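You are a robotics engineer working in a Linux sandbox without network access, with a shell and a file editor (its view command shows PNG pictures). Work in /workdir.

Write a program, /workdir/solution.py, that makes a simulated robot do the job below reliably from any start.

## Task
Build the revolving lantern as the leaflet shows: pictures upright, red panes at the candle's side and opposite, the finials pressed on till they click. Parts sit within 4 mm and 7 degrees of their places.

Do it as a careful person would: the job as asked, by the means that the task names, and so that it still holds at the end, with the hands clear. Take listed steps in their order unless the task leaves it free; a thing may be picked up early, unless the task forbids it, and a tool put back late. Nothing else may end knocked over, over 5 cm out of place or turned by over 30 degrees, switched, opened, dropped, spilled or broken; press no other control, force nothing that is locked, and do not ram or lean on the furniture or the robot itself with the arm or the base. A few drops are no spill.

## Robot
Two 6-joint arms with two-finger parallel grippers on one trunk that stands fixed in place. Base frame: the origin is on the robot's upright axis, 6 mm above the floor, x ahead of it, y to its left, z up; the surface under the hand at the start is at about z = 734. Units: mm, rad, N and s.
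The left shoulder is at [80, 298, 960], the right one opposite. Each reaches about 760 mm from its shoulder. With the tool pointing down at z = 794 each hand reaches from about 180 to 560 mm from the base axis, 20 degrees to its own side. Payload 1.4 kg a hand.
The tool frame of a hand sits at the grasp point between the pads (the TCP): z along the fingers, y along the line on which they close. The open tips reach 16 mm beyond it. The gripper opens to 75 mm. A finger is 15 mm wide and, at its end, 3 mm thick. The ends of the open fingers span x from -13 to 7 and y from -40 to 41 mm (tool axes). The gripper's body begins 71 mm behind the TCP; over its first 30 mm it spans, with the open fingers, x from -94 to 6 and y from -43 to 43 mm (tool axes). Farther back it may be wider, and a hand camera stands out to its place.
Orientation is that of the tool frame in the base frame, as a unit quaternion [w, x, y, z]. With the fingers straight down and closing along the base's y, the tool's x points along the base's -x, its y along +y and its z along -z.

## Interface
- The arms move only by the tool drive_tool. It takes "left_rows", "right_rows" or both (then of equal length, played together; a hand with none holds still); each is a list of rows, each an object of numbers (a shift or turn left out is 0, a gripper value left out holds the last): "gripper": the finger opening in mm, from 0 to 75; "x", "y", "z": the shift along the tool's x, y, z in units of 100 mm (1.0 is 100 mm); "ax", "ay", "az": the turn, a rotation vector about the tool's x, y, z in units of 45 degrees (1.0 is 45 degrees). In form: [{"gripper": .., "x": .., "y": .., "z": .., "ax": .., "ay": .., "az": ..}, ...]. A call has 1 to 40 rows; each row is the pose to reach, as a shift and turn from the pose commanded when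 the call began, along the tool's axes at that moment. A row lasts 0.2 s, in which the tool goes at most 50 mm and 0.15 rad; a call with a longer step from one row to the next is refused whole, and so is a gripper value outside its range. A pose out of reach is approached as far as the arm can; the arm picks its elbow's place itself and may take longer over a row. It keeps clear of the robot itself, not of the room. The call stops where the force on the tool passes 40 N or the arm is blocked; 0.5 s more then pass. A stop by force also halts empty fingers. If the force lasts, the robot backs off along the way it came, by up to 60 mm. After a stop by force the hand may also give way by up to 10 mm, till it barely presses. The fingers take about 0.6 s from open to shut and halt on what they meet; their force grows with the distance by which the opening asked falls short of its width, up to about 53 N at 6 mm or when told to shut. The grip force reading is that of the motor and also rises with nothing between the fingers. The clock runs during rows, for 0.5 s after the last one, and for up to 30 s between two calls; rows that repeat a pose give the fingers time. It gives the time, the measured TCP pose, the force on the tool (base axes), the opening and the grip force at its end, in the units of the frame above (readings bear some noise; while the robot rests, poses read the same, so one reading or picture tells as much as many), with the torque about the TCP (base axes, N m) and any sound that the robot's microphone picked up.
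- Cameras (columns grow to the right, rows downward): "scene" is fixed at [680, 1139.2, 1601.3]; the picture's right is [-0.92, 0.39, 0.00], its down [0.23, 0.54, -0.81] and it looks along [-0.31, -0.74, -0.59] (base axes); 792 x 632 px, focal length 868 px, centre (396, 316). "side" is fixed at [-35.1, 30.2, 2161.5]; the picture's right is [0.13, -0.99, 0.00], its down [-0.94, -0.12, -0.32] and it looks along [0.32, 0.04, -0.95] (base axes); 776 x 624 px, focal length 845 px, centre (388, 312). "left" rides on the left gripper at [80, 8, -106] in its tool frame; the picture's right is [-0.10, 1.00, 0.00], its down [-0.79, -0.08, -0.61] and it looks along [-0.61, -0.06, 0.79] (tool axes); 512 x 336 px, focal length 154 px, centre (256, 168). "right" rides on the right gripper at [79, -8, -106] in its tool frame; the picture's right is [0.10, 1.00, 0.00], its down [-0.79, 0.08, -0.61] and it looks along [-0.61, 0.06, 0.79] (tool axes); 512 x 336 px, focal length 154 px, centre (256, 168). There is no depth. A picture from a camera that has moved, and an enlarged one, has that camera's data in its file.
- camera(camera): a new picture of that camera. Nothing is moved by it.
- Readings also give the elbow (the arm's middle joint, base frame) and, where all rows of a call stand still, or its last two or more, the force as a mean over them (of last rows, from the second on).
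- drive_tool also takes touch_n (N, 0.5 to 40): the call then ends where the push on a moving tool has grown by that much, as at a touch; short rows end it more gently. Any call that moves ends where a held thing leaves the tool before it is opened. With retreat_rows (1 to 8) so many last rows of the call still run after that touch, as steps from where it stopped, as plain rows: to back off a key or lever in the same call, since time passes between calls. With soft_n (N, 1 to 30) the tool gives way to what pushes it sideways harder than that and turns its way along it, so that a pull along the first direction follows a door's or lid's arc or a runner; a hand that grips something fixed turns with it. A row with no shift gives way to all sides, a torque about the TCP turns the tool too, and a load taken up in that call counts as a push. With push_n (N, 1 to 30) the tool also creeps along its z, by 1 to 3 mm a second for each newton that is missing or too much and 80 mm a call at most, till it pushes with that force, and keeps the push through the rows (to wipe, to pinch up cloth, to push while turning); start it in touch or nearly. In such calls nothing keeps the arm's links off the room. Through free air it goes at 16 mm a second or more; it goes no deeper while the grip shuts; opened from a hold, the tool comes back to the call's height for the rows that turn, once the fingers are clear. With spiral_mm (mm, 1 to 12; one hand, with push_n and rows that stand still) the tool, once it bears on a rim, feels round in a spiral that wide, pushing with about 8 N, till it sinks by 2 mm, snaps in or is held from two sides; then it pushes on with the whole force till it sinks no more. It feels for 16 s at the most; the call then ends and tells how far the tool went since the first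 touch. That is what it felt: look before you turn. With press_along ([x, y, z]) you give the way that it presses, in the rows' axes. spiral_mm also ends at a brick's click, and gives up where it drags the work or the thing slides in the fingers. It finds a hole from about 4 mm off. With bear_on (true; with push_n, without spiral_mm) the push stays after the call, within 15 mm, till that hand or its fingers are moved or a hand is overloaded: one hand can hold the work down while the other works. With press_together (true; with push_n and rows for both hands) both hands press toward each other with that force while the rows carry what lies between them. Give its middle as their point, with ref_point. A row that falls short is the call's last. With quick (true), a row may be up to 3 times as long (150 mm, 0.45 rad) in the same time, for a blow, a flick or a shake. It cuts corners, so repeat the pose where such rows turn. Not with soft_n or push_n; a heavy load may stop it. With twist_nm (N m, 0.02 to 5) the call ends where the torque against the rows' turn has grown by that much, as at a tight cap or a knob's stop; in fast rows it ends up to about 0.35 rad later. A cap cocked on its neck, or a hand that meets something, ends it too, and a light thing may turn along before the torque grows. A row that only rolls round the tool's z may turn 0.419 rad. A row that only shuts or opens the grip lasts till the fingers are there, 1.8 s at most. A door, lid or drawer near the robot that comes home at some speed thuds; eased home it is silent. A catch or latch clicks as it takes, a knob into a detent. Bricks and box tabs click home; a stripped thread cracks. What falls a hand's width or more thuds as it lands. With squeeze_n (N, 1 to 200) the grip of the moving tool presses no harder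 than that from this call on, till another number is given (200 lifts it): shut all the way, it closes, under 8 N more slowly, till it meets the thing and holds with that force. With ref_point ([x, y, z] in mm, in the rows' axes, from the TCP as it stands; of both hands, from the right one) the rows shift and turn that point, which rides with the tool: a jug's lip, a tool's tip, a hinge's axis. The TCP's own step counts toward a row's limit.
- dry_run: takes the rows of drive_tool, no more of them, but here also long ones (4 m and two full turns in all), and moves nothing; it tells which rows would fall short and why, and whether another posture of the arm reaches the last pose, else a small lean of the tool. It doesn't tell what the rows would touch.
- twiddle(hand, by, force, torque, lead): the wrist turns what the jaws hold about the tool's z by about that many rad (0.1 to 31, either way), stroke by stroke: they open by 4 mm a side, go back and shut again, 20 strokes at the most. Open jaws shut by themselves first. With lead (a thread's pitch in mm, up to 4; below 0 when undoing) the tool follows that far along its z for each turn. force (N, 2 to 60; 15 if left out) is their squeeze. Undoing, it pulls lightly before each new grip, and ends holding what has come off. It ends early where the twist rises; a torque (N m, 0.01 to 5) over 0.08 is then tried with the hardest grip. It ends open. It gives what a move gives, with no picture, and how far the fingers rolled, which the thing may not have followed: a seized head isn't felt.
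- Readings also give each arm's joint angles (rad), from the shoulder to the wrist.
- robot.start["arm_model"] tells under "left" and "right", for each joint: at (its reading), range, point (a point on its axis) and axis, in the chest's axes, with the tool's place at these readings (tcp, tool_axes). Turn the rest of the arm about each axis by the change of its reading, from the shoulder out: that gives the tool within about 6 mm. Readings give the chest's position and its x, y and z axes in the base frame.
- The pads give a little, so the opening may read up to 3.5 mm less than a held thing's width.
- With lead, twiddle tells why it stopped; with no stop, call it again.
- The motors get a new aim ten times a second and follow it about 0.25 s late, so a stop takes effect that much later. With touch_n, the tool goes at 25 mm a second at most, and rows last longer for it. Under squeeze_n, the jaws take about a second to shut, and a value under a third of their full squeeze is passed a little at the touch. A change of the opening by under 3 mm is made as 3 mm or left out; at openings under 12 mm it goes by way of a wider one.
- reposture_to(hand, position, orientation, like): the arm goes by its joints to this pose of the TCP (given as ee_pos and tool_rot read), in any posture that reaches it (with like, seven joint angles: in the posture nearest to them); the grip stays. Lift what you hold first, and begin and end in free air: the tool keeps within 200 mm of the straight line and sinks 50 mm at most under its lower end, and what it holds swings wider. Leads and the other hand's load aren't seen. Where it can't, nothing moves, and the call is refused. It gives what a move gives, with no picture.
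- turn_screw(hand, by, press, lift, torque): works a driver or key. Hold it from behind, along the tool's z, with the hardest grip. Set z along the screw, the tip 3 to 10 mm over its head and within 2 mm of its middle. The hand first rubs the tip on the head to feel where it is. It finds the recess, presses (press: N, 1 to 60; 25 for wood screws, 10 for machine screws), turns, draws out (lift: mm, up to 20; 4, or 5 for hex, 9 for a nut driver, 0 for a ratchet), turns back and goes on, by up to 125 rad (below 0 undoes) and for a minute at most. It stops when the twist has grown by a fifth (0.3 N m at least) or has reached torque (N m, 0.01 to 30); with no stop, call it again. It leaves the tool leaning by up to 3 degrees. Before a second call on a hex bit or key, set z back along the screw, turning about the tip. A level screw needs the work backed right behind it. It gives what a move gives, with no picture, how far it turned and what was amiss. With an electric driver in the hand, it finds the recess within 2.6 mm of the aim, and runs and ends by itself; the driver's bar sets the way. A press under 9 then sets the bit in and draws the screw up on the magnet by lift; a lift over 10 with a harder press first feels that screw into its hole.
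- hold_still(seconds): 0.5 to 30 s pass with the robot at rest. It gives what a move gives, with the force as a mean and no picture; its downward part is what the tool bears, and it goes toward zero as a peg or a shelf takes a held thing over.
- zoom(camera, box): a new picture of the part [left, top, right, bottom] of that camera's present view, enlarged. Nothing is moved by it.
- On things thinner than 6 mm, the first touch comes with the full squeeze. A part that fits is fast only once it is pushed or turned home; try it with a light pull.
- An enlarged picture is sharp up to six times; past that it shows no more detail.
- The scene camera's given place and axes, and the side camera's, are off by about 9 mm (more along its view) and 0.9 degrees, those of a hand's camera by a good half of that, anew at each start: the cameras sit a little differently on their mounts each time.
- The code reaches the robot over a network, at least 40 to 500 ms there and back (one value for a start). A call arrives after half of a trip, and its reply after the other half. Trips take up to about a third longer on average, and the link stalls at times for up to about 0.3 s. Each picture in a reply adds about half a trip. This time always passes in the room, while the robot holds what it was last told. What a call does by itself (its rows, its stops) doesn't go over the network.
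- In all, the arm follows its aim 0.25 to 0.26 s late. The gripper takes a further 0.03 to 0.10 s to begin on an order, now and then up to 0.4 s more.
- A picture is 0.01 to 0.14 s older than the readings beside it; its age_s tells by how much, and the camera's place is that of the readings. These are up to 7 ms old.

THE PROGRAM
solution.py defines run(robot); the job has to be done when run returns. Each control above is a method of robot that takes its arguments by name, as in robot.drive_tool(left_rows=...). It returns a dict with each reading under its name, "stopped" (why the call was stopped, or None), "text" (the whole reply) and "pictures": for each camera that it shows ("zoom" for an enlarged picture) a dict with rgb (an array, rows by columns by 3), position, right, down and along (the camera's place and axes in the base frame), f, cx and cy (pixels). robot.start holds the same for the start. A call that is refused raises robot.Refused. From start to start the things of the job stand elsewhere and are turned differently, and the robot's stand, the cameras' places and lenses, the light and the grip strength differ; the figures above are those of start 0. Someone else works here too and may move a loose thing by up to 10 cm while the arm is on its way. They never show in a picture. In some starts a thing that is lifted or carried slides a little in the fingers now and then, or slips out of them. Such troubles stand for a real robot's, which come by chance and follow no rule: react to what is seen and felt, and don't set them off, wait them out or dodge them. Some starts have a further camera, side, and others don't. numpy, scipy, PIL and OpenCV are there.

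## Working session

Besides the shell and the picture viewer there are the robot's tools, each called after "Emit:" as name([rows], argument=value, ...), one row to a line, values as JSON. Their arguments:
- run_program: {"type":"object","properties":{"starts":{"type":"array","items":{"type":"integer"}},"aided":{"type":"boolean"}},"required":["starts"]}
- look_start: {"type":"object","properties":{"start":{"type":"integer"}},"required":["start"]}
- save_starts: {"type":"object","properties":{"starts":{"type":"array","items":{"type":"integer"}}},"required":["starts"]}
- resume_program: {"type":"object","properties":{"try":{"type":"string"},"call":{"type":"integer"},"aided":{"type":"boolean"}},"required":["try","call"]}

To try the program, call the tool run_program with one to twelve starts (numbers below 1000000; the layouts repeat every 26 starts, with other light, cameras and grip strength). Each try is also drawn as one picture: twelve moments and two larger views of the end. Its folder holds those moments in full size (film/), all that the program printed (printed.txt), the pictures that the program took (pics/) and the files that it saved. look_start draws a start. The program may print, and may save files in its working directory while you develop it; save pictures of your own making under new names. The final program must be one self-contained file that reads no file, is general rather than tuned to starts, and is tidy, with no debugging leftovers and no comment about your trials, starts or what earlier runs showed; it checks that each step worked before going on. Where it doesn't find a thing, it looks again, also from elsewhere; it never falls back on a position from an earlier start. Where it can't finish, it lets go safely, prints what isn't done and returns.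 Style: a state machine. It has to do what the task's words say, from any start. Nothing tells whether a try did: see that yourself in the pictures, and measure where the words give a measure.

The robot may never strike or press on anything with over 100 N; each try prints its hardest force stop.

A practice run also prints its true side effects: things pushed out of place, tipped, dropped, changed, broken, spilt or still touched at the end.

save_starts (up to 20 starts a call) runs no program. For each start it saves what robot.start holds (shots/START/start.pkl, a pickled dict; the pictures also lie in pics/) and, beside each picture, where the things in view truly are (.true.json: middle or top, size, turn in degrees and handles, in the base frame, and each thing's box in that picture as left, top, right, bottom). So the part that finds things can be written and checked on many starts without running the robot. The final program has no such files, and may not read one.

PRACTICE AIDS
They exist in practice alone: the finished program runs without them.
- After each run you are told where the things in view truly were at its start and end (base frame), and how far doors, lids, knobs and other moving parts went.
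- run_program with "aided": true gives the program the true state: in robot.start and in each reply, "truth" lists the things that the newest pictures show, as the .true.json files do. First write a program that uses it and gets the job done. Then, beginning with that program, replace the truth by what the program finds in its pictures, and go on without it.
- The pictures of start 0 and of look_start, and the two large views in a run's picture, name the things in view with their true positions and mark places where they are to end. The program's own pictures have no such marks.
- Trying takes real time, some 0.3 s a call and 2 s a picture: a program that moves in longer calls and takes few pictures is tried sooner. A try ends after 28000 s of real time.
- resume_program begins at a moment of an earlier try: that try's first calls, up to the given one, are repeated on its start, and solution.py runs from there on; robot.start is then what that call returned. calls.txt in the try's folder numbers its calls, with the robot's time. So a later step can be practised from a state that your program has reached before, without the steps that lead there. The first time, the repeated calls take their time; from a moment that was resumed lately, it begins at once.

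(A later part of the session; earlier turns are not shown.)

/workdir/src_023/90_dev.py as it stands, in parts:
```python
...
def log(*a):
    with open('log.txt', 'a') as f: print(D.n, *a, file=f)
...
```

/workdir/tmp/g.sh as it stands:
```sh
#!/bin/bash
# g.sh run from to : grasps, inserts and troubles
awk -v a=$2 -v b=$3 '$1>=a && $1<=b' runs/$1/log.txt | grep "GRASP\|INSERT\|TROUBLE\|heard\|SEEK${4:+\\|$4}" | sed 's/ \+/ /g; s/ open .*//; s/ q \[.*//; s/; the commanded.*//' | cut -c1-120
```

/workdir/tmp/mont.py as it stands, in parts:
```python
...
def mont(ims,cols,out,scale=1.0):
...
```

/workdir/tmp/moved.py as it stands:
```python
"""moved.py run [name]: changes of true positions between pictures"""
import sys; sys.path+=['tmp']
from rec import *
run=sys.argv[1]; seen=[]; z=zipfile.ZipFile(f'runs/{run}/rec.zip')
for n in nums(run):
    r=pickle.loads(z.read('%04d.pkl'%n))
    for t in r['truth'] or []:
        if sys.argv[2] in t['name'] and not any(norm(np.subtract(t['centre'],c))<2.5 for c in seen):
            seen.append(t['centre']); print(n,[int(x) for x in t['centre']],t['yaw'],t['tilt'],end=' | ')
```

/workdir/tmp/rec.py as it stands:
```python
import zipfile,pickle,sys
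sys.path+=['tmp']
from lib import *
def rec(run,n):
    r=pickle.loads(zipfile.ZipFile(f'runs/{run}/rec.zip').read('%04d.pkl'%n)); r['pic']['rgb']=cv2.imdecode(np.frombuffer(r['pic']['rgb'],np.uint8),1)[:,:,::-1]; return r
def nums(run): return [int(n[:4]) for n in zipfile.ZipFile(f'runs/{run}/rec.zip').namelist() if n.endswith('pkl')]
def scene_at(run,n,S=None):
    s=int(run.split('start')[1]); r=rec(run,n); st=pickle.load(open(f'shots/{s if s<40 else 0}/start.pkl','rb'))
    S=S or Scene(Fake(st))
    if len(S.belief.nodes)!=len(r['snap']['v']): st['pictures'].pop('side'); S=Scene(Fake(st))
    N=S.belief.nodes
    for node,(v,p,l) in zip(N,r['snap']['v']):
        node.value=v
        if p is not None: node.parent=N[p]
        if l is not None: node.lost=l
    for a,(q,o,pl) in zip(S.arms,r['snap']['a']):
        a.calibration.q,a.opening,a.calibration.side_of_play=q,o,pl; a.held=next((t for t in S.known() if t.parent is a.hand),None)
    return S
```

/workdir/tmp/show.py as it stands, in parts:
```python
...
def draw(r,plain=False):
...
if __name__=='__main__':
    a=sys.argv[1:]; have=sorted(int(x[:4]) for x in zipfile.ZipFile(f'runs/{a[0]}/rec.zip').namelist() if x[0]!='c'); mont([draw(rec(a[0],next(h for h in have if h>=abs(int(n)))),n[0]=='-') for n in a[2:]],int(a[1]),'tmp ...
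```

Emit:
run_program(starts=[78,81,82,86,88,90,92,94,99,101], aided=true)

```text
start 78: the program ran to its end; ended at 3176 s after 2419 calls; force stops 0; side effects: none; picture: runs/027_start78/film.png
truly, at the start (base frame, mm): lantern base middle [494.0, 278.0, 758.0], turned 75.0 degrees; lantern post middle [537.0, -36.0, 837.0], turned -87.0 degrees; lantern post middle [540.0, -91.0, 837.0], turned -87.0 degrees; lantern post middle [543.0, -146.0, 837.0], turned -87.0 degrees; lantern post middle [545.0, -200.0, 837.0], turned -87.0 degrees; lantern pane middle [427.0, 462.0, 817.0], turned -93.0 degrees; lantern pane middle [463.0, 460.0, 817.0], turned -93.0 degrees; lantern pane middle [503.0, 458.0, 817.0], turned -93.0 degrees; lantern pane middle [539.0, 456.0, 817.0], turned -93.0 degrees; battery candle middle [407.0, -93.0, 771.0], turned 6.0 degrees; spindle middle [534.0, 19.0, 825.0], turned -87.0 degrees; vane wheel middle [336.0, 159.0, 781.0], turned -112.0 degrees; top frame middle [312.0, 474.0, 753.0], turned -5.0 degrees; finial middle [290.0, 78.0, 758.0], turned 153.0 degrees; finial middle [443.0, 62.0, 758.0], turned -85.0 degrees; finial middle [249.0, -133.0, 758.0], turned 54.0 degrees
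truly, at the end (base frame, mm): lantern base middle [326.0, 29.0, 758.0], turned -91.0 degrees; lantern post middle [382.0, -27.0, 835.0], turned -91.0 degrees; lantern post middle [270.0, -26.0, 835.0], turned 178.0 degrees; lantern post middle [271.0, 86.0, 835.0], turned -1.0 degrees; lantern post middle [383.0, 85.0, 835.0], turned -1.0 degrees; lantern pane middle [427.0, 462.0, 817.0], turned -93.0 degrees; lantern pane middle [463.0, 460.0, 817.0], turned -93.0 degrees; lantern pane middle [503.0, 458.0, 817.0], turned -93.0 degrees; lantern pane middle [539.0, 456.0, 817.0], turned -93.0 degrees; battery candle middle [296.0, 29.0, 776.0], turned 9.0 degrees; spindle middle [326.0, 30.0, 823.0], turned -125.0 degrees; vane wheel middle [326.0, 30.0, 849.0], turned -93.0 degrees; top frame middle [312.0, 474.0, 753.0], turned -5.0 degrees; finial middle [340.0, -141.0, 758.0], turned 47.0 degrees; finial middle [480.0, 122.0, 758.0], turned -170.0 degrees; finial middle [340.0, 315.0, 758.0], turned 170.0 degrees
CALIBRATE: no longer in its place: vane wheel
INSERT: forced drop
CARRY: forced drop
FIT_POST: no post can be brought to socket 4
calls 2419 t 3175.7

start 81: the program ran to its end; ended at 570 s after 384 calls; force stops 0; side effects: none; picture: runs/027_start81/film.png
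truly, at the start (base frame, mm): lantern base middle [462.0, 169.0, 757.0], turned -80.0 degrees; lantern post middle [519.0, -121.0, 836.0], turned -94.0 degrees; lantern post middle [515.0, -176.0, 836.0], turned -94.0 degrees; lantern post middle [511.0, -231.0, 836.0], turned -94.0 degrees; lantern post middle [507.0, -286.0, 836.0], turned -94.0 degrees; lantern pane middle [580.0, 407.0, 816.0], turned -118.0 degrees; lantern pane middle [611.0, 390.0, 816.0], turned -118.0 degrees; lantern pane middle [646.0, 372.0, 816.0], turned -118.0 degrees; lantern pane middle [678.0, 354.0, 816.0], turned -118.0 degrees; battery candle middle [426.0, -249.0, 770.0], turned 135.0 degrees; spindle middle [523.0, -66.0, 824.0], turned -94.0 degrees; vane wheel middle [430.0, 1.0, 780.0], turned -157.0 degrees; top frame middle [424.0, 422.0, 752.0], turned -30.0 degrees; finial middle [273.0, 3.0, 757.0], turned 167.0 degrees; finial middle [261.0, -108.0, 757.0], turned 166.0 degrees; finial middle [313.0, -115.0, 757.0], turned 42.0 degrees
truly, at the end (base frame, mm): lantern base middle [354.0, 4.0, 757.0], turned -90.0 degrees; lantern post middle [297.0, -52.0, 834.0], turned -1.0 degrees; lantern post middle [409.0, -52.0, 834.0], turned -89.0 degrees; lantern post middle [410.0, 59.0, 834.0], turned -90.0 degrees; lantern post middle [298.0, 61.0, 834.0], turned 0.0 degrees; lantern pane middle [580.0, 407.0, 816.0], turned -118.0 degrees; lantern pane middle [611.0, 390.0, 816.0], turned -118.0 degrees; lantern pane middle [646.0, 372.0, 816.0], turned -118.0 degrees; lantern pane middle [678.0, 354.0, 816.0], turned -118.0 degrees; battery candle middle [324.0, 4.0, 775.0], turned 167.0 degrees; spindle middle [354.0, 4.0, 822.0], turned -46.0 degrees; vane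 wheel middle [354.0, 4.0, 848.0], turned -145.0 degrees; top frame middle [424.0, 422.0, 752.0], turned -30.0 degrees; finial middle [343.0, 298.0, 756.0], turned -119.0 degrees; finial middle [310.0, 163.0, 756.0], turned -41.0 degrees; finial middle [310.0, -208.0, 756.0], turned 19.0 degrees
PICK: the finial is not where it was
INSERT: forced drop
calls 384 t 569.3

start 82: the program ran to its end; ended at 822 s after 447 calls; force stops 0; side effects: none; picture: runs/027_start82/film.png
truly, at the start (base frame, mm): lantern base middle [458.0, -2.0, 743.0], turned -71.0 degrees; lantern post middle [571.0, -227.0, 821.0], turned -84.0 degrees; lantern post middle [576.0, -282.0, 821.0], turned -84.0 degrees; lantern post middle [582.0, -337.0, 821.0], turned -84.0 degrees; lantern post middle [588.0, -392.0, 821.0], turned -84.0 degrees; lantern pane middle [517.0, 314.0, 802.0], turned -97.0 degrees; lantern pane middle [552.0, 310.0, 802.0], turned -97.0 degrees; lantern pane middle [592.0, 305.0, 802.0], turned -97.0 degrees; lantern pane middle [628.0, 301.0, 802.0], turned -97.0 degrees; battery candle middle [434.0, -287.0, 756.0], turned 155.0 degrees; spindle middle [565.0, -173.0, 809.0], turned -84.0 degrees; vane wheel middle [416.0, -197.0, 766.0], turned -117.0 degrees; top frame middle [370.0, 256.0, 738.0], turned -113.0 degrees; finial middle [330.0, -249.0, 742.0], turned 33.0 degrees; finial middle [320.0, -156.0, 742.0], turned -139.0 degrees; finial middle [323.0, -309.0, 742.0], turned -178.0 degrees
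truly, at the end (base frame, mm): lantern base middle [353.0, 3.0, 743.0], turned -90.0 degrees; lantern post middle [493.0, 1.0, 749.0], turned -124.0 degrees; lantern post middle [403.0, 48.0, 762.0], turned -53.0 degrees; lantern post middle [409.0, -53.0, 819.0], turned -91.0 degrees; lantern post middle [298.0, 59.0, 819.0], turned 0.0 degrees; lantern pane middle [517.0, 314.0, 802.0], turned -97.0 degrees; lantern pane middle [552.0, 310.0, 802.0], turned -97.0 degrees; lantern pane middle [592.0, 305.0, 802.0], turned -97.0 degrees; lantern pane middle [628.0, 301.0, 802.0], turned -97.0 degrees; battery candle middle [323.0, 2.0, 761.0], turned -174.0 degrees; spindle middle [353.0, 3.0, 807.0], turned -40.0 degrees; vane wheel middle [353.0, 2.0, 834.0], turned -14.0 degrees; top frame middle [370.0, 256.0, 738.0], turned -113.0 degrees; finial middle [330.0, -249.0, 742.0], turned 33.0 degrees; finial middle [320.0, -156.0, 742.0], turned -139.0 degrees; finial middle [323.0, -309.0, 742.0], turned -178.0 degrees
PICK: forced drop
CARRY: forced drop
PICK: the fingers don't get to the post
PICK: the post is not where it was
PICK: the fingers don't get to the post
PICK: the post is not where it was
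PICK: the fingers don't get to the post
Not done: no part sits at socket 2.
calls 447 t 822.4

start 86: the program ran to its end; ended at 2247 s after 1010 calls; force stops 0; side effects: sh spindle is still touched; picture: runs/027_start86/film.png
truly, at the start (base frame, mm): lantern base middle [313.0, 327.0, 745.0], turned 100.0 degrees; lantern post middle [544.0, 81.0, 824.0], turned -60.0 degrees; lantern post middle [571.0, 33.0, 824.0], turned -60.0 degrees; lantern post middle [598.0, -14.0, 824.0], turned -60.0 degrees; lantern post middle [626.0, -62.0, 824.0], turned -60.0 degrees; lantern pane middle [370.0, 539.0, 804.0], turned -68.0 degrees; lantern pane middle [403.0, 553.0, 804.0], turned -68.0 degrees; lantern pane middle [440.0, 568.0, 804.0], turned -68.0 degrees; lantern pane middle [473.0, 581.0, 804.0], turned -68.0 degrees; battery candle middle [439.0, -124.0, 758.0], turned -155.0 degrees; spindle middle [517.0, 129.0, 812.0], turned -60.0 degrees; vane wheel middle [482.0, 288.0, 768.0], turned 132.0 degrees; top frame middle [231.0, 511.0, 740.0], turned -66.0 degrees; finial middle [412.0, 129.0, 744.0], turned -167.0 degrees; finial middle [445.0, 86.0, 744.0], turned 24.0 degrees; finial middle [442.0, 2.0, 744.0], turned -132.0 degrees
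truly, at the end (base frame, mm): lantern base middle [321.0, 9.0, 745.0], turned -90.0 degrees; lantern post middle [544.0, 81.0, 824.0], turned -60.0 degrees; lantern post middle [571.0, 33.0, 824.0], turned -60.0 degrees; lantern post middle [598.0, -15.0, 824.0], turned -60.0 degrees; lantern post middle [626.0, -62.0, 824.0], turned -60.0 degrees; lantern pane middle [370.0, 539.0, 804.0], turned -68.0 degrees; lantern pane middle [403.0, 553.0, 804.0], turned -68.0 degrees; lantern pane middle [440.0, 568.0, 804.0], turned -68.0 degrees; lantern pane middle [473.0, 581.0, 804.0], turned -68.0 degrees; battery candle middle [290.0, 9.0, 763.0], turned -126.0 degrees; vane wheel middle [482.0, 288.0, 768.0], turned 132.0 degrees; top frame middle [231.0, 511.0, 740.0], turned -66.0 degrees; finial middle [412.0, 129.0, 744.0], turned -167.0 degrees; finial middle [463.0, 400.0, 744.0], turned 110.0 degrees; finial middle [476.0, -3.0, 744.0], turned -169.0 degrees; finial middle [332.0, 170.0, 744.0], turned 49.0 degrees
INSERT: forced drop
SEARCH: stopped in row 6 (right hand): the arm was blocked; the commanded pose is now the measured one
SEARCH: not found: spindle
Not done: no part sits at the centre hole.
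calls 1010 t 2246.8

start 88: the program ran to its end; ended at 1013 s after 563 calls; force stops 0; side effects: none; picture: runs/027_start88/film.png
truly, at the start (base frame, mm): lantern base middle [364.0, 129.0, 758.0], turned 177.0 degrees; lantern post middle [503.0, -137.0, 837.0], turned -96.0 degrees; lantern post middle [498.0, -191.0, 837.0], turned -96.0 degrees; lantern post middle [493.0, -246.0, 837.0], turned -96.0 degrees; lantern post middle [487.0, -301.0, 837.0], turned -96.0 degrees; lantern pane middle [569.0, 387.0, 817.0], turned -125.0 degrees; lantern pane middle [599.0, 366.0, 817.0], turned -125.0 degrees; lantern pane middle [632.0, 343.0, 817.0], turned -125.0 degrees; lantern pane middle [661.0, 323.0, 817.0], turned -125.0 degrees; battery candle middle [485.0, -366.0, 771.0], turned -71.0 degrees; spindle middle [509.0, -82.0, 825.0], turned -96.0 degrees; vane wheel middle [355.0, -125.0, 781.0], turned -99.0 degrees; top frame middle [385.0, 346.0, 753.0], turned -81.0 degrees; finial middle [381.0, -29.0, 758.0], turned 166.0 degrees; finial middle [257.0, -12.0, 758.0], turned 32.0 degrees; finial middle [270.0, -177.0, 758.0], turned -154.0 degrees
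truly, at the end (base frame, mm): lantern base middle [337.0, 17.0, 758.0], turned -180.0 degrees; lantern post middle [393.0, -39.0, 835.0], turned -89.0 degrees; lantern post middle [281.0, 73.0, 835.0], turned -90.0 degrees; lantern post middle [393.0, 73.0, 835.0], turned -89.0 degrees; lantern post middle [469.0, -270.0, 779.0], turned -4.0 degrees; lantern pane middle [569.0, 387.0, 817.0], turned -125.0 degrees; lantern pane middle [599.0, 366.0, 817.0], turned -125.0 degrees; lantern pane middle [632.0, 343.0, 817.0], turned -125.0 degrees; lantern pane middle [661.0, 323.0, 817.0], turned -125.0 degrees; battery candle middle [337.0, 47.0, 776.0], turned 18.0 degrees; spindle middle [337.0, 17.0, 823.0], turned -51.0 degrees; vane wheel middle [338.0, 18.0, 849.0], turned -24.0 degrees; top frame middle [385.0, 346.0, 753.0], turned -81.0 degrees; finial middle [509.0, 167.0, 758.0], turned -169.0 degrees; finial middle [504.0, 236.0, 758.0], turned -79.0 degrees; finial middle [270.0, -177.0, 758.0], turned -154.0 degrees
CARRY: forced drop
PICK: no longer in its place: post
INSERT: forced drop
PICK: the post is not where it was
PICK: no longer in its place: post
PICK: the post is not where it was
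PICK: no longer in its place: post
PICK: the post is not where it was
PICK: no longer in its place: post
PICK: the post is not where it was
PICK: no longer in its place: post
Not done: no part sits at socket 1.
calls 563 t 1012.9

start 90: the program ran to its end; ended at 1413 s after 635 calls; force stops 0; side effects: sh lantern base is still touched; picture: runs/027_start90/film.png
truly, at the start (base frame, mm): lantern base middle [454.0, 57.0, 748.0], turned -56.0 degrees; lantern post middle [546.0, -180.0, 826.0], turned -99.0 degrees; lantern post middle [537.0, -234.0, 826.0], turned -99.0 degrees; lantern post middle [529.0, -289.0, 826.0], turned -99.0 degrees; lantern post middle [520.0, -343.0, 826.0], turned -99.0 degrees; lantern pane middle [558.0, 377.0, 807.0], turned -130.0 degrees; lantern pane middle [585.0, 354.0, 807.0], turned -130.0 degrees; lantern pane middle [615.0, 329.0, 807.0], turned -130.0 degrees; lantern pane middle [643.0, 305.0, 807.0], turned -130.0 degrees; battery candle middle [410.0, -297.0, 761.0], turned 43.0 degrees; spindle middle [554.0, -126.0, 814.0], turned -99.0 degrees; vane wheel middle [290.0, -383.0, 771.0], turned 172.0 degrees; top frame middle [388.0, 324.0, 743.0], turned 6.0 degrees; finial middle [451.0, -176.0, 747.0], turned -15.0 degrees; finial middle [384.0, -78.0, 747.0], turned 127.0 degrees; finial middle [334.0, -144.0, 747.0], turned 91.0 degrees
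truly, at the end (base frame, mm): lantern base middle [86.0, 585.0, 1035.0], turned 83.0 degrees; lantern post middle [546.0, -180.0, 826.0], turned -99.0 degrees; lantern post middle [537.0, -234.0, 826.0], turned -99.0 degrees; lantern post middle [529.0, -289.0, 826.0], turned -99.0 degrees; lantern post middle [520.0, -343.0, 826.0], turned -99.0 degrees; lantern pane middle [558.0, 377.0, 807.0], turned -130.0 degrees; lantern pane middle [585.0, 354.0, 807.0], turned -130.0 degrees; lantern pane middle [615.0, 329.0, 807.0], turned -130.0 degrees; lantern pane middle [643.0, 305.0, 807.0], turned -130.0 degrees; battery candle middle [381.0, -273.0, 752.0], turned 143.0 degrees; spindle middle [554.0, -126.0, 814.0], turned -99.0 degrees; vane wheel middle [290.0, -383.0, 771.0], turned 172.0 degrees; top frame middle [388.0, 324.0, 743.0], turned 6.0 degrees; finial middle [451.0, -176.0, 747.0], turned -15.0 degrees; finial middle [402.0, -108.0, 747.0], turned -79.0 degrees; finial middle [334.0, -144.0, 747.0], turned 91.0 degrees
CARRY: forced drop
PICK: the fingers missed the candle
PICK: the fingers don't get to the candle
PICK: the fingers missed the candle
PICK: no longer in its place: base
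SEARCH: not found: base
Not done: no part sits at the candle's well.
calls 635 t 1412.5

start 92: the program ran to its end; ended at 693 s after 373 calls; force stops 0; side effects: none; picture: runs/027_start92/film.png
truly, at the start (base frame, mm): lantern base middle [457.0, 95.0, 758.0], turned -91.0 degrees; lantern post middle [552.0, -120.0, 836.0], turned -89.0 degrees; lantern post middle [553.0, -175.0, 836.0], turned -89.0 degrees; lantern post middle [554.0, -230.0, 836.0], turned -89.0 degrees; lantern post middle [555.0, -285.0, 836.0], turned -89.0 degrees; lantern pane middle [473.0, 310.0, 817.0], turned -79.0 degrees; lantern pane middle [508.0, 317.0, 817.0], turned -79.0 degrees; lantern pane middle [547.0, 325.0, 817.0], turned -79.0 degrees; lantern pane middle [582.0, 332.0, 817.0], turned -79.0 degrees; battery candle middle [327.0, -170.0, 771.0], turned -116.0 degrees; spindle middle [550.0, -65.0, 824.0], turned -89.0 degrees; vane wheel middle [340.0, -57.0, 781.0], turned 37.0 degrees; top frame middle [332.0, 291.0, 753.0], turned -90.0 degrees; finial middle [244.0, -80.0, 757.0], turned 6.0 degrees; finial middle [302.0, -227.0, 757.0], turned -96.0 degrees; finial middle [362.0, -245.0, 757.0], turned -22.0 degrees
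truly, at the end (base frame, mm): lantern base middle [353.0, -1.0, 758.0], turned -90.0 degrees; lantern post middle [455.0, -103.0, 765.0], turned 98.0 degrees; lantern post middle [550.0, -156.0, 836.0], turned -88.0 degrees; lantern post middle [552.0, -211.0, 836.0], turned -88.0 degrees; lantern post middle [555.0, -266.0, 836.0], turned -88.0 degrees; lantern pane middle [473.0, 310.0, 817.0], turned -79.0 degrees; lantern pane middle [508.0, 317.0, 817.0], turned -79.0 degrees; lantern pane middle [547.0, 325.0, 817.0], turned -79.0 degrees; lantern pane middle [582.0, 332.0, 817.0], turned -79.0 degrees; battery candle middle [324.0, -1.0, 776.0], turned -77.0 degrees; spindle middle [585.0, -99.0, 767.0], turned -145.0 degrees; vane wheel middle [313.0, 145.0, 781.0], turned 60.0 degrees; top frame middle [332.0, 291.0, 753.0], turned -90.0 degrees; finial middle [335.0, 293.0, 757.0], turned 49.0 degrees; finial middle [302.0, -227.0, 757.0], turned -96.0 degrees; finial middle [362.0, -245.0, 757.0], turned -22.0 degrees
INSERT: forced drop
PICK: stopped in row 7 (right hand): the held thing left the tool; the commanded pose is now the measured one
PICK: the spindle is not where it was
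Not done: no part sits at the centre hole.
calls 373 t 693.3

start 94: the program ran to its end; ended at 1381 s after 1090 calls; force stops 0; side effects: none; picture: runs/027_start94/film.png
truly, at the start (base frame, mm): lantern base middle [364.0, 109.0, 759.0], turned 172.0 degrees; lantern post middle [450.0, -159.0, 837.0], turned -69.0 degrees; lantern post middle [470.0, -210.0, 837.0], turned -69.0 degrees; lantern post middle [489.0, -261.0, 837.0], turned -69.0 degrees; lantern post middle [509.0, -313.0, 837.0], turned -69.0 degrees; lantern pane middle [431.0, 403.0, 818.0], turned -97.0 degrees; lantern pane middle [466.0, 399.0, 818.0], turned -97.0 degrees; lantern pane middle [506.0, 394.0, 818.0], turned -97.0 degrees; lantern pane middle [542.0, 390.0, 818.0], turned -97.0 degrees; battery candle middle [383.0, -332.0, 772.0], turned -178.0 degrees; spindle middle [430.0, -107.0, 825.0], turned -69.0 degrees; vane wheel middle [544.0, 69.0, 782.0], turned -9.0 degrees; top frame middle [294.0, 369.0, 754.0], turned 9.0 degrees; finial middle [351.0, -79.0, 758.0], turned -73.0 degrees; finial middle [256.0, -180.0, 758.0], turned 157.0 degrees; finial middle [266.0, -101.0, 758.0], turned 120.0 degrees
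truly, at the end (base frame, mm): lantern base middle [355.0, 61.0, 759.0], turned 180.0 degrees; lantern post middle [449.0, -159.0, 837.0], turned -69.0 degrees; lantern post middle [469.0, -211.0, 837.0], turned -69.0 degrees; lantern post middle [489.0, -262.0, 837.0], turned -69.0 degrees; lantern post middle [509.0, -313.0, 837.0], turned -69.0 degrees; lantern pane middle [431.0, 403.0, 818.0], turned -97.0 degrees; lantern pane middle [466.0, 399.0, 818.0], turned -97.0 degrees; lantern pane middle [506.0, 394.0, 818.0], turned -97.0 degrees; lantern pane middle [542.0, 390.0, 818.0], turned -97.0 degrees; battery candle middle [355.0, 90.0, 777.0], turned -11.0 degrees; spindle middle [355.0, 60.0, 823.0], turned -74.0 degrees; vane wheel middle [369.0, 62.0, 862.0], turned 9.0 degrees; top frame middle [294.0, 369.0, 754.0], turned 9.0 degrees; finial middle [351.0, -79.0, 758.0], turned -73.0 degrees; finial middle [256.0, -180.0, 758.0], turned 157.0 degrees; finial middle [266.0, -101.0, 758.0], turned 120.0 degrees
PICK: forced drop
CARRY: forced drop
SEARCH: not found: vane wheel
Not done: no part sits at the spindle.
calls 1090 t 1380.7

start 99: the program ran to its end; ended at 585 s after 339 calls; force stops 1, the hardest at 40 N; side effects: sh lantern base is still touched; picture: runs/027_start99/film.png
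truly, at the start (base frame, mm): lantern base middle [464.0, 26.0, 757.0], turned 7.0 degrees; lantern post middle [538.0, -162.0, 835.0], turned -83.0 degrees; lantern post middle [545.0, -216.0, 835.0], turned -83.0 degrees; lantern post middle [552.0, -271.0, 835.0], turned -83.0 degrees; lantern post middle [559.0, -325.0, 835.0], turned -83.0 degrees; lantern pane middle [492.0, 321.0, 816.0], turned -73.0 degrees; lantern pane middle [526.0, 331.0, 816.0], turned -73.0 degrees; lantern pane middle [564.0, 343.0, 816.0], turned -73.0 degrees; lantern pane middle [598.0, 354.0, 816.0], turned -73.0 degrees; battery candle middle [396.0, -280.0, 770.0], turned -39.0 degrees; spindle middle [531.0, -107.0, 823.0], turned -83.0 degrees; vane wheel middle [400.0, -399.0, 780.0], turned 126.0 degrees; top frame middle [322.0, 224.0, 752.0], turned 4.0 degrees; finial middle [330.0, -18.0, 756.0], turned -103.0 degrees; finial middle [307.0, -169.0, 756.0], turned 54.0 degrees; finial middle [248.0, -231.0, 756.0], turned -161.0 degrees
truly, at the end (base frame, mm): lantern base middle [149.0, -591.0, 1028.0], turned -125.0 degrees; lantern post middle [538.0, -162.0, 835.0], turned -83.0 degrees; lantern post middle [545.0, -216.0, 835.0], turned -83.0 degrees; lantern post middle [552.0, -271.0, 835.0], turned -83.0 degrees; lantern post middle [559.0, -325.0, 835.0], turned -83.0 degrees; lantern pane middle [492.0, 321.0, 816.0], turned -73.0 degrees; lantern pane middle [526.0, 331.0, 816.0], turned -73.0 degrees; lantern pane middle [564.0, 343.0, 816.0], turned -73.0 degrees; lantern pane middle [598.0, 354.0, 816.0], turned -73.0 degrees; battery candle middle [390.0, -282.0, 770.0], turned -39.0 degrees; spindle middle [531.0, -107.0, 823.0], turned -83.0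 degrees; vane wheel middle [400.0, -399.0, 780.0], turned 126.0 degrees; top frame middle [322.0, 224.0, 752.0], turned 4.0 degrees; finial middle [472.0, 186.0, 756.0], turned 49.0 degrees; finial middle [307.0, -169.0, 756.0], turned 54.0 degrees; finial middle [248.0, -231.0, 756.0], turned -161.0 degrees
PICK: forced drop
PICK: the fingers missed the candle
PICK: stopped in row 1 (left hand): the force on the tool passed its limit at 40 N (the readings are from after the stop); the commanded pose is now the measured one
PICK: the fingers missed the candle
PICK: no longer in its place: base
SEARCH: not found: base
FIT_CANDLE: no candle can be brought to the candle's well
Not done: no part sits at the candle's well.
calls 339 t 582.7

start 101: the program ran to its end; ended at 1827 s after 1005 calls; force stops 0; side effects: sh candle on the floor; sh lantern base is still touched; picture: runs/027_start101/film.png
truly, at the start (base frame, mm): lantern base middle [426.0, 145.0, 741.0], turned -124.0 degrees; lantern post middle [616.0, -41.0, 820.0], turned -95.0 degrees; lantern post middle [611.0, -96.0, 820.0], turned -95.0 degrees; lantern post middle [606.0, -151.0, 820.0], turned -95.0 degrees; lantern post middle [602.0, -206.0, 820.0], turned -95.0 degrees; lantern pane middle [491.0, 378.0, 800.0], turned -77.0 degrees; lantern pane middle [526.0, 386.0, 800.0], turned -77.0 degrees; lantern pane middle [565.0, 395.0, 800.0], turned -77.0 degrees; lantern pane middle [600.0, 404.0, 800.0], turned -77.0 degrees; battery candle middle [457.0, -240.0, 754.0], turned 22.0 degrees; spindle middle [620.0, 13.0, 808.0], turned -95.0 degrees; vane wheel middle [440.0, -323.0, 764.0], turned -4.0 degrees; top frame middle [355.0, 350.0, 736.0], turned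 -179.0 degrees; finial middle [359.0, -30.0, 741.0], turned 16.0 degrees; finial middle [485.0, -117.0, 741.0], turned 10.0 degrees; finial middle [406.0, -142.0, 741.0], turned -27.0 degrees
truly, at the end (base frame, mm): lantern base middle [92.0, -587.0, 1031.0], turned 97.0 degrees; lantern post middle [616.0, -41.0, 820.0], turned -95.0 degrees; lantern post middle [611.0, -96.0, 820.0], turned -95.0 degrees; lantern post middle [606.0, -151.0, 820.0], turned -95.0 degrees; lantern post middle [602.0, -206.0, 820.0], turned -95.0 degrees; lantern pane middle [491.0, 378.0, 800.0], turned -77.0 degrees; lantern pane middle [526.0, 386.0, 800.0], turned -77.0 degrees; lantern pane middle [565.0, 395.0, 800.0], turned -77.0 degrees; lantern pane middle [600.0, 404.0, 800.0], turned -77.0 degrees; spindle middle [620.0, 13.0, 808.0], turned -95.0 degrees; vane wheel middle [440.0, -323.0, 764.0], turned -4.0 degrees; top frame middle [355.0, 350.0, 736.0], turned -179.0 degrees; finial middle [551.0, 237.0, 741.0], turned -109.0 degrees; finial middle [485.0, -117.0, 741.0], turned 10.0 degrees; finial middle [406.0, -142.0, 741.0], turned -27.0 degrees; finial middle [513.0, -178.0, 741.0], turned 69.0 degrees
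CARRY: forced drop
PICK: the fingers missed the candle
SEARCH: not found: candle
Not done: no part sits at the candle's well.
calls 1005 t 1826.7
```

```bash
cd /workdir; grep "DROP" runs/027_*/log.txt | sed 's/runs.027_start//; s/.log.txt:/ /' | cut -c1-140; python3 - <<'E'
import sys,re,glob; sys.path+=['tmp']
from show import *
ims=[]
for f in sorted(glob.glob('runs/027_*/log.txt')):
    run=f.split('/')[1]
    for l in open(f):
        if ' DROP ' in l:
            im=draw(rec(run,int(l.split()[0])),True); cv2.putText(im,run[9:]+' '+l.split()[2],(3,34),0,.6,(0,0,255),2); ims.append(cv2.resize(im,None,fx=.75,fy=.75,interpolation=cv2.INTER_AREA))
mont(ims,5,'tmp/a.png')
E
```

```text
101 107 DROP candle from 42.0 {(424.0, -5.0, 41, 0)}
78 220 DROP vane wheel from 154.0 {(326.0, 31.0, 100, 0)}
78 244 DROP post from 45.0 {(417.0, 135.0, 7, 90)}
81 275 DROP post from 35.0 set()
82 140 DROP vane wheel from 32.0 {(415.0, -199.0, 30, 0)}
82 202 DROP post from 47.0 {(403.0, 47.0, 26, 90)}
82 235 DROP post from 90.0 {(493.0, 1.0, 13, 84), (403.0, 47.0, 26, 90)}
86 180 DROP spindle from 30.0 {(133.0, 117.0, -634, 146)}
88 222 DROP post from 162.0 {(469.0, -271.0, 30, 90)}
88 288 DROP post from 38.0 {(469.0, -271.0, 29, 90), (392.0, 72.0, 99, 4)}
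90 107 DROP candle from 46.0 {(381.0, -273.0, 13, 90)}
92 68 DROP vane wheel from 5.0 {(309.0, 147.0, 34, 0)}
92 143 DROP candle from 38.0 {(323.0, 0.0, 28, 0)}
94 82 DROP candle from 33.0 {(383.0, -333.0, 22, 0)}
94 139 DROP spindle from 52.0 {(430.0, -108.0, 75, 0)}
94 192 DROP vane wheel from 164.0 {(369.0, 62.0, 112, 59)}
99 102 DROP candle from 37.0 {(390.0, -282.0, 22, 0)}
```

View /workdir/tmp/a.png

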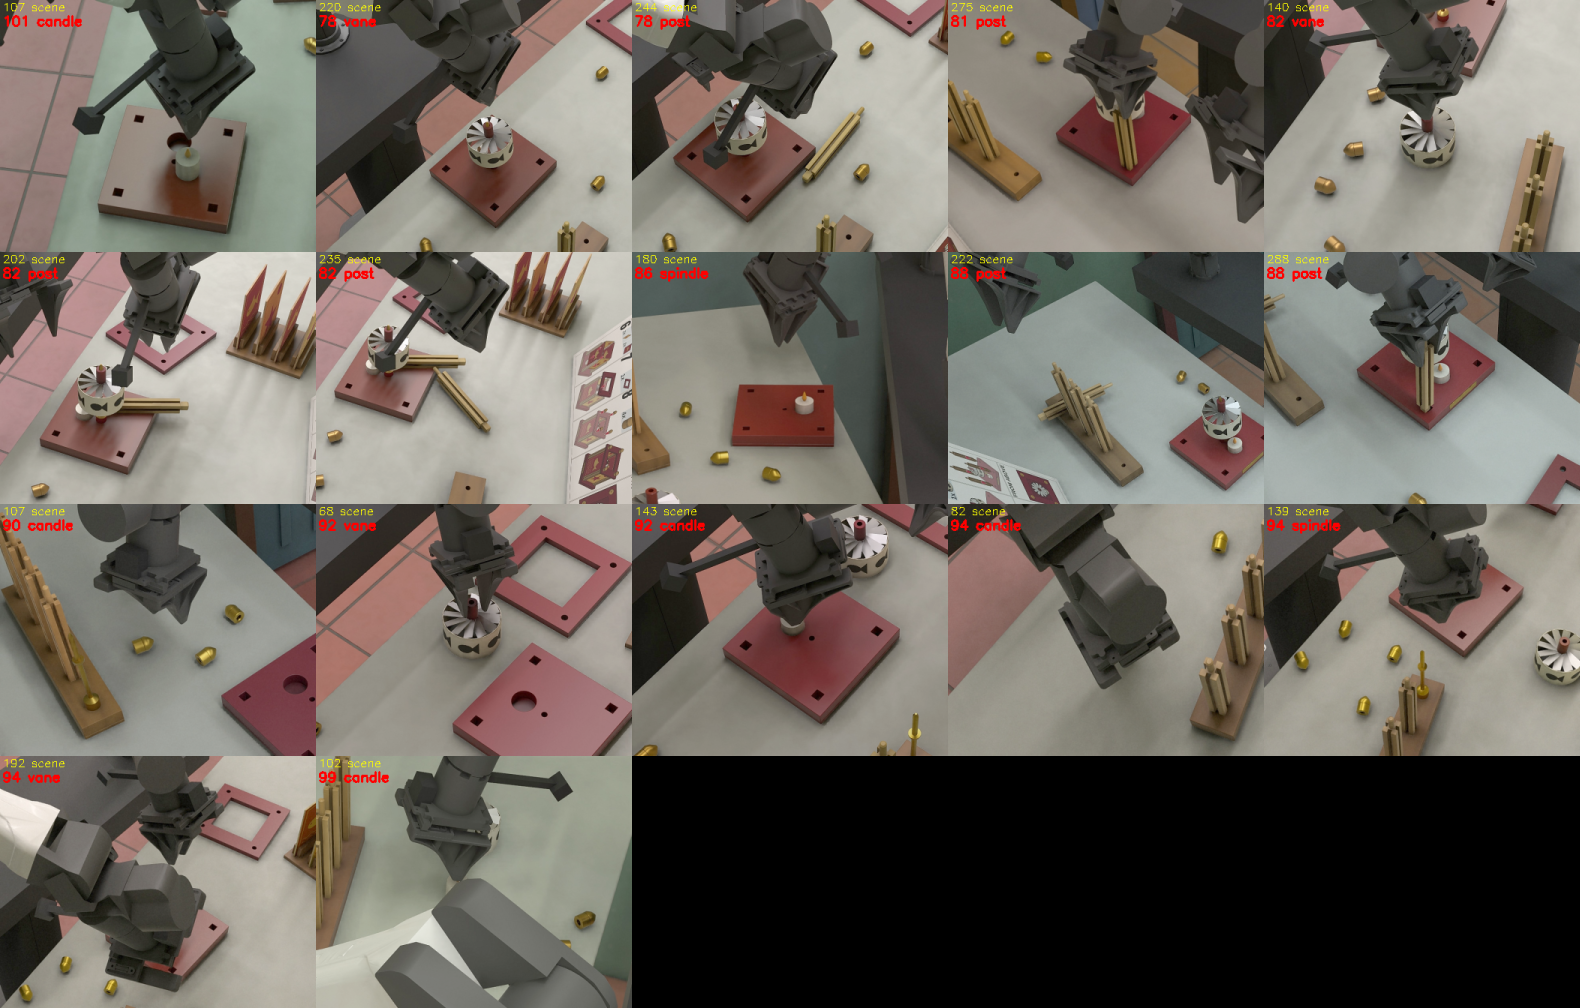

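```bash
cd /workdir && bash tmp/g.sh 027_start92 150 230 "identify\|glide r" | cut -c1-110 | head -40; python3 tmp/moved.py 027_start92 spindle | cut -c1-400;  python3 tmp/moved.py 027_start92 "lantern post" | cut -c1-600; echo; bash tmp/g.sh 027_start78 244 420 | head -24; bash tmp/g.sh 027_start78 244 2500 | cut -d' ' -f2-7 | sed 's/\[.*//' | sort | uniq -c | sort -rn | head -5
```

```text
150 GRASP spindle right [556. -63.7 825.3] lean 40 cost 0.3
151 glide r 2 [557. -63. 917.] off 4
158 TROUBLE stopped in row 7 (right hand): the held thing left the tool
160 glide r 2 [ 476. -191. 928.] off 4
161 SEEK False ['!spin:36/6/2.3'] [556.1 -64. 825.5]
163 SEEK False ['!spin:14/2/3.7'] [357.8 0.2 823.4]
165 glide r 1 [ 143. -562. 1056.] off 3
170 identify side spin:60/1/8.2* [ 464.4 -101.8 756.1]
175 GRASP spindle right [ 464.3 -101.8 756.3] lean 40 cost 1.3
177 glide r 2 [ 456. -106. 809.] off 5
180 identify right !spin:45/2/8.8* [ 464.3 -101.8 756.3]
181 identify right !spin:41/8/15.2* [ 464.3 -101.8 756.3]
182 identify right !spin:37/4/11.6* [ 464.3 -101.8 756.3]
183 identify right !spin:36/3/8.2 [ 464.3 -101.8 756.3]
183 TROUBLE the spindle is not where it was
185 SEEK False ['!spin:17/1/2.3'] [358.2 0.9 823.5]
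187 glide r 1 [ 142. -561. 1056.] off 3
192 identify side spin:61/5/19.5* [ 472.3 -101. 756.2]
197 GRASP spindle right [ 472.2 -101. 756.2] lean 40 cost 1.8
198 glide r 2 [ 463. -105. 810.] off 6
201 identify right !spin:43/7/16.1* [ 472.2 -101. 756.2]
202 identify right !spin:51/4/17.3* [ 472.2 -101. 756.2]
203 identify right !spin:42/10/11.6* [ 472.2 -101. 756.2]
204 identify right !spin:37/1/3.2 [ 472.2 -101. 756.2]
204 TROUBLE the spindle is not where it was
206 SEEK False ['!spin:23/2/3.3'] [358.2 0.9 823.4]
208 glide r 2 [ 142. -560. 1056.] off 3
213 identify side spin:61/2/10.1* [ 464.4 -101.7 756.2]
218 GRASP spindle right [ 464.4 -101.7 756.2] lean 40 cost 1.8
220 glide r 1 [ 457. -105. 810.] off 4
223 identify right !spin:46/10/29.4* [ 464.4 -101.7 756.2]
224 identify right !spin:42/4/9.9* [ 464.4 -101.7 756.2]
225 identify right !spin:44/0/3.2* [ 464.4 -101.7 756.2]
226 identify right !spin:36/3/12.8 [ 464.4 -101.7 756.2]
226 TROUBLE the spindle is not where it was
228 SEEK False ['!spin:18/5/5.0'] [358.5 1.1 823.4]
230 glide r 1 [ 142. -561. 1056.] off 3
5 [550, -65, 824] -89.0 0 | 161 [585, -99, 767] -145.0 105 | 
5 [552, -120, 836] -89.0 0 | 5 [553, -175, 836] -89.0 0 | 5 [554, -230, 836] -89.0 0 | 5 [555, -285, 836] -89.0 0 | 161 [455, -103, 765] 98.0 98 | 161 [550, -156, 836] -88.0 0 | 161 [552, -211, 836] -88.0 0 | 161 [555, -266, 836] -88.0 0 | 

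244 TROUBLE forced drop
247 SEEK False ['!post:24/39/9.4'] [541.1 -87.5 838.1]
249 SEEK False ['!post:22/4/3.4'] [383. 86.2 836.2]
259 GRASP post right [ 547.6 -197.6 838. ] lean 40 cost 0.6
271 INSERT post socket 2 [383.1 87.1 755.7] lean 40
287 GRASP post right [ 543.9 -143. 838.2] lean 33 cost 0.1
300 INSERT post socket 3 [271.2 88.2 755.9] lean 33
316 GRASP post right [537.4 -33.1 838.6] lean 40 cost 0.4
329 INSERT post socket 1 [382.4 -24.3 756.1] lean 40
345 GRASP post left [416.4 138. 759.2] lean -34 cost 7.9
356 INSERT post the place it came from [422.8 57.6 759.2] lean -32
365 GRASP post left [415.2 136. 759.2] lean -34 cost 7.9
376 INSERT post the place it came from [421.6 55.6 759.2] lean -32
385 GRASP post left [415.5 133.6 759.2] lean -34 cost 8.0
397 INSERT post the place it came from [421.7 53.2 759.2] lean -33
406 GRASP post left [417.5 131.4 759.2] lean -34 cost 7.9
418 INSERT post the place it came from [422.5 50.9 759.2] lean -32
     96 GRASP post left 
     92 INSERT post the place it came
      6 TROUBLE no post can be brought
      3 INSERT post a free spot 
      3 GRASP post right 
```

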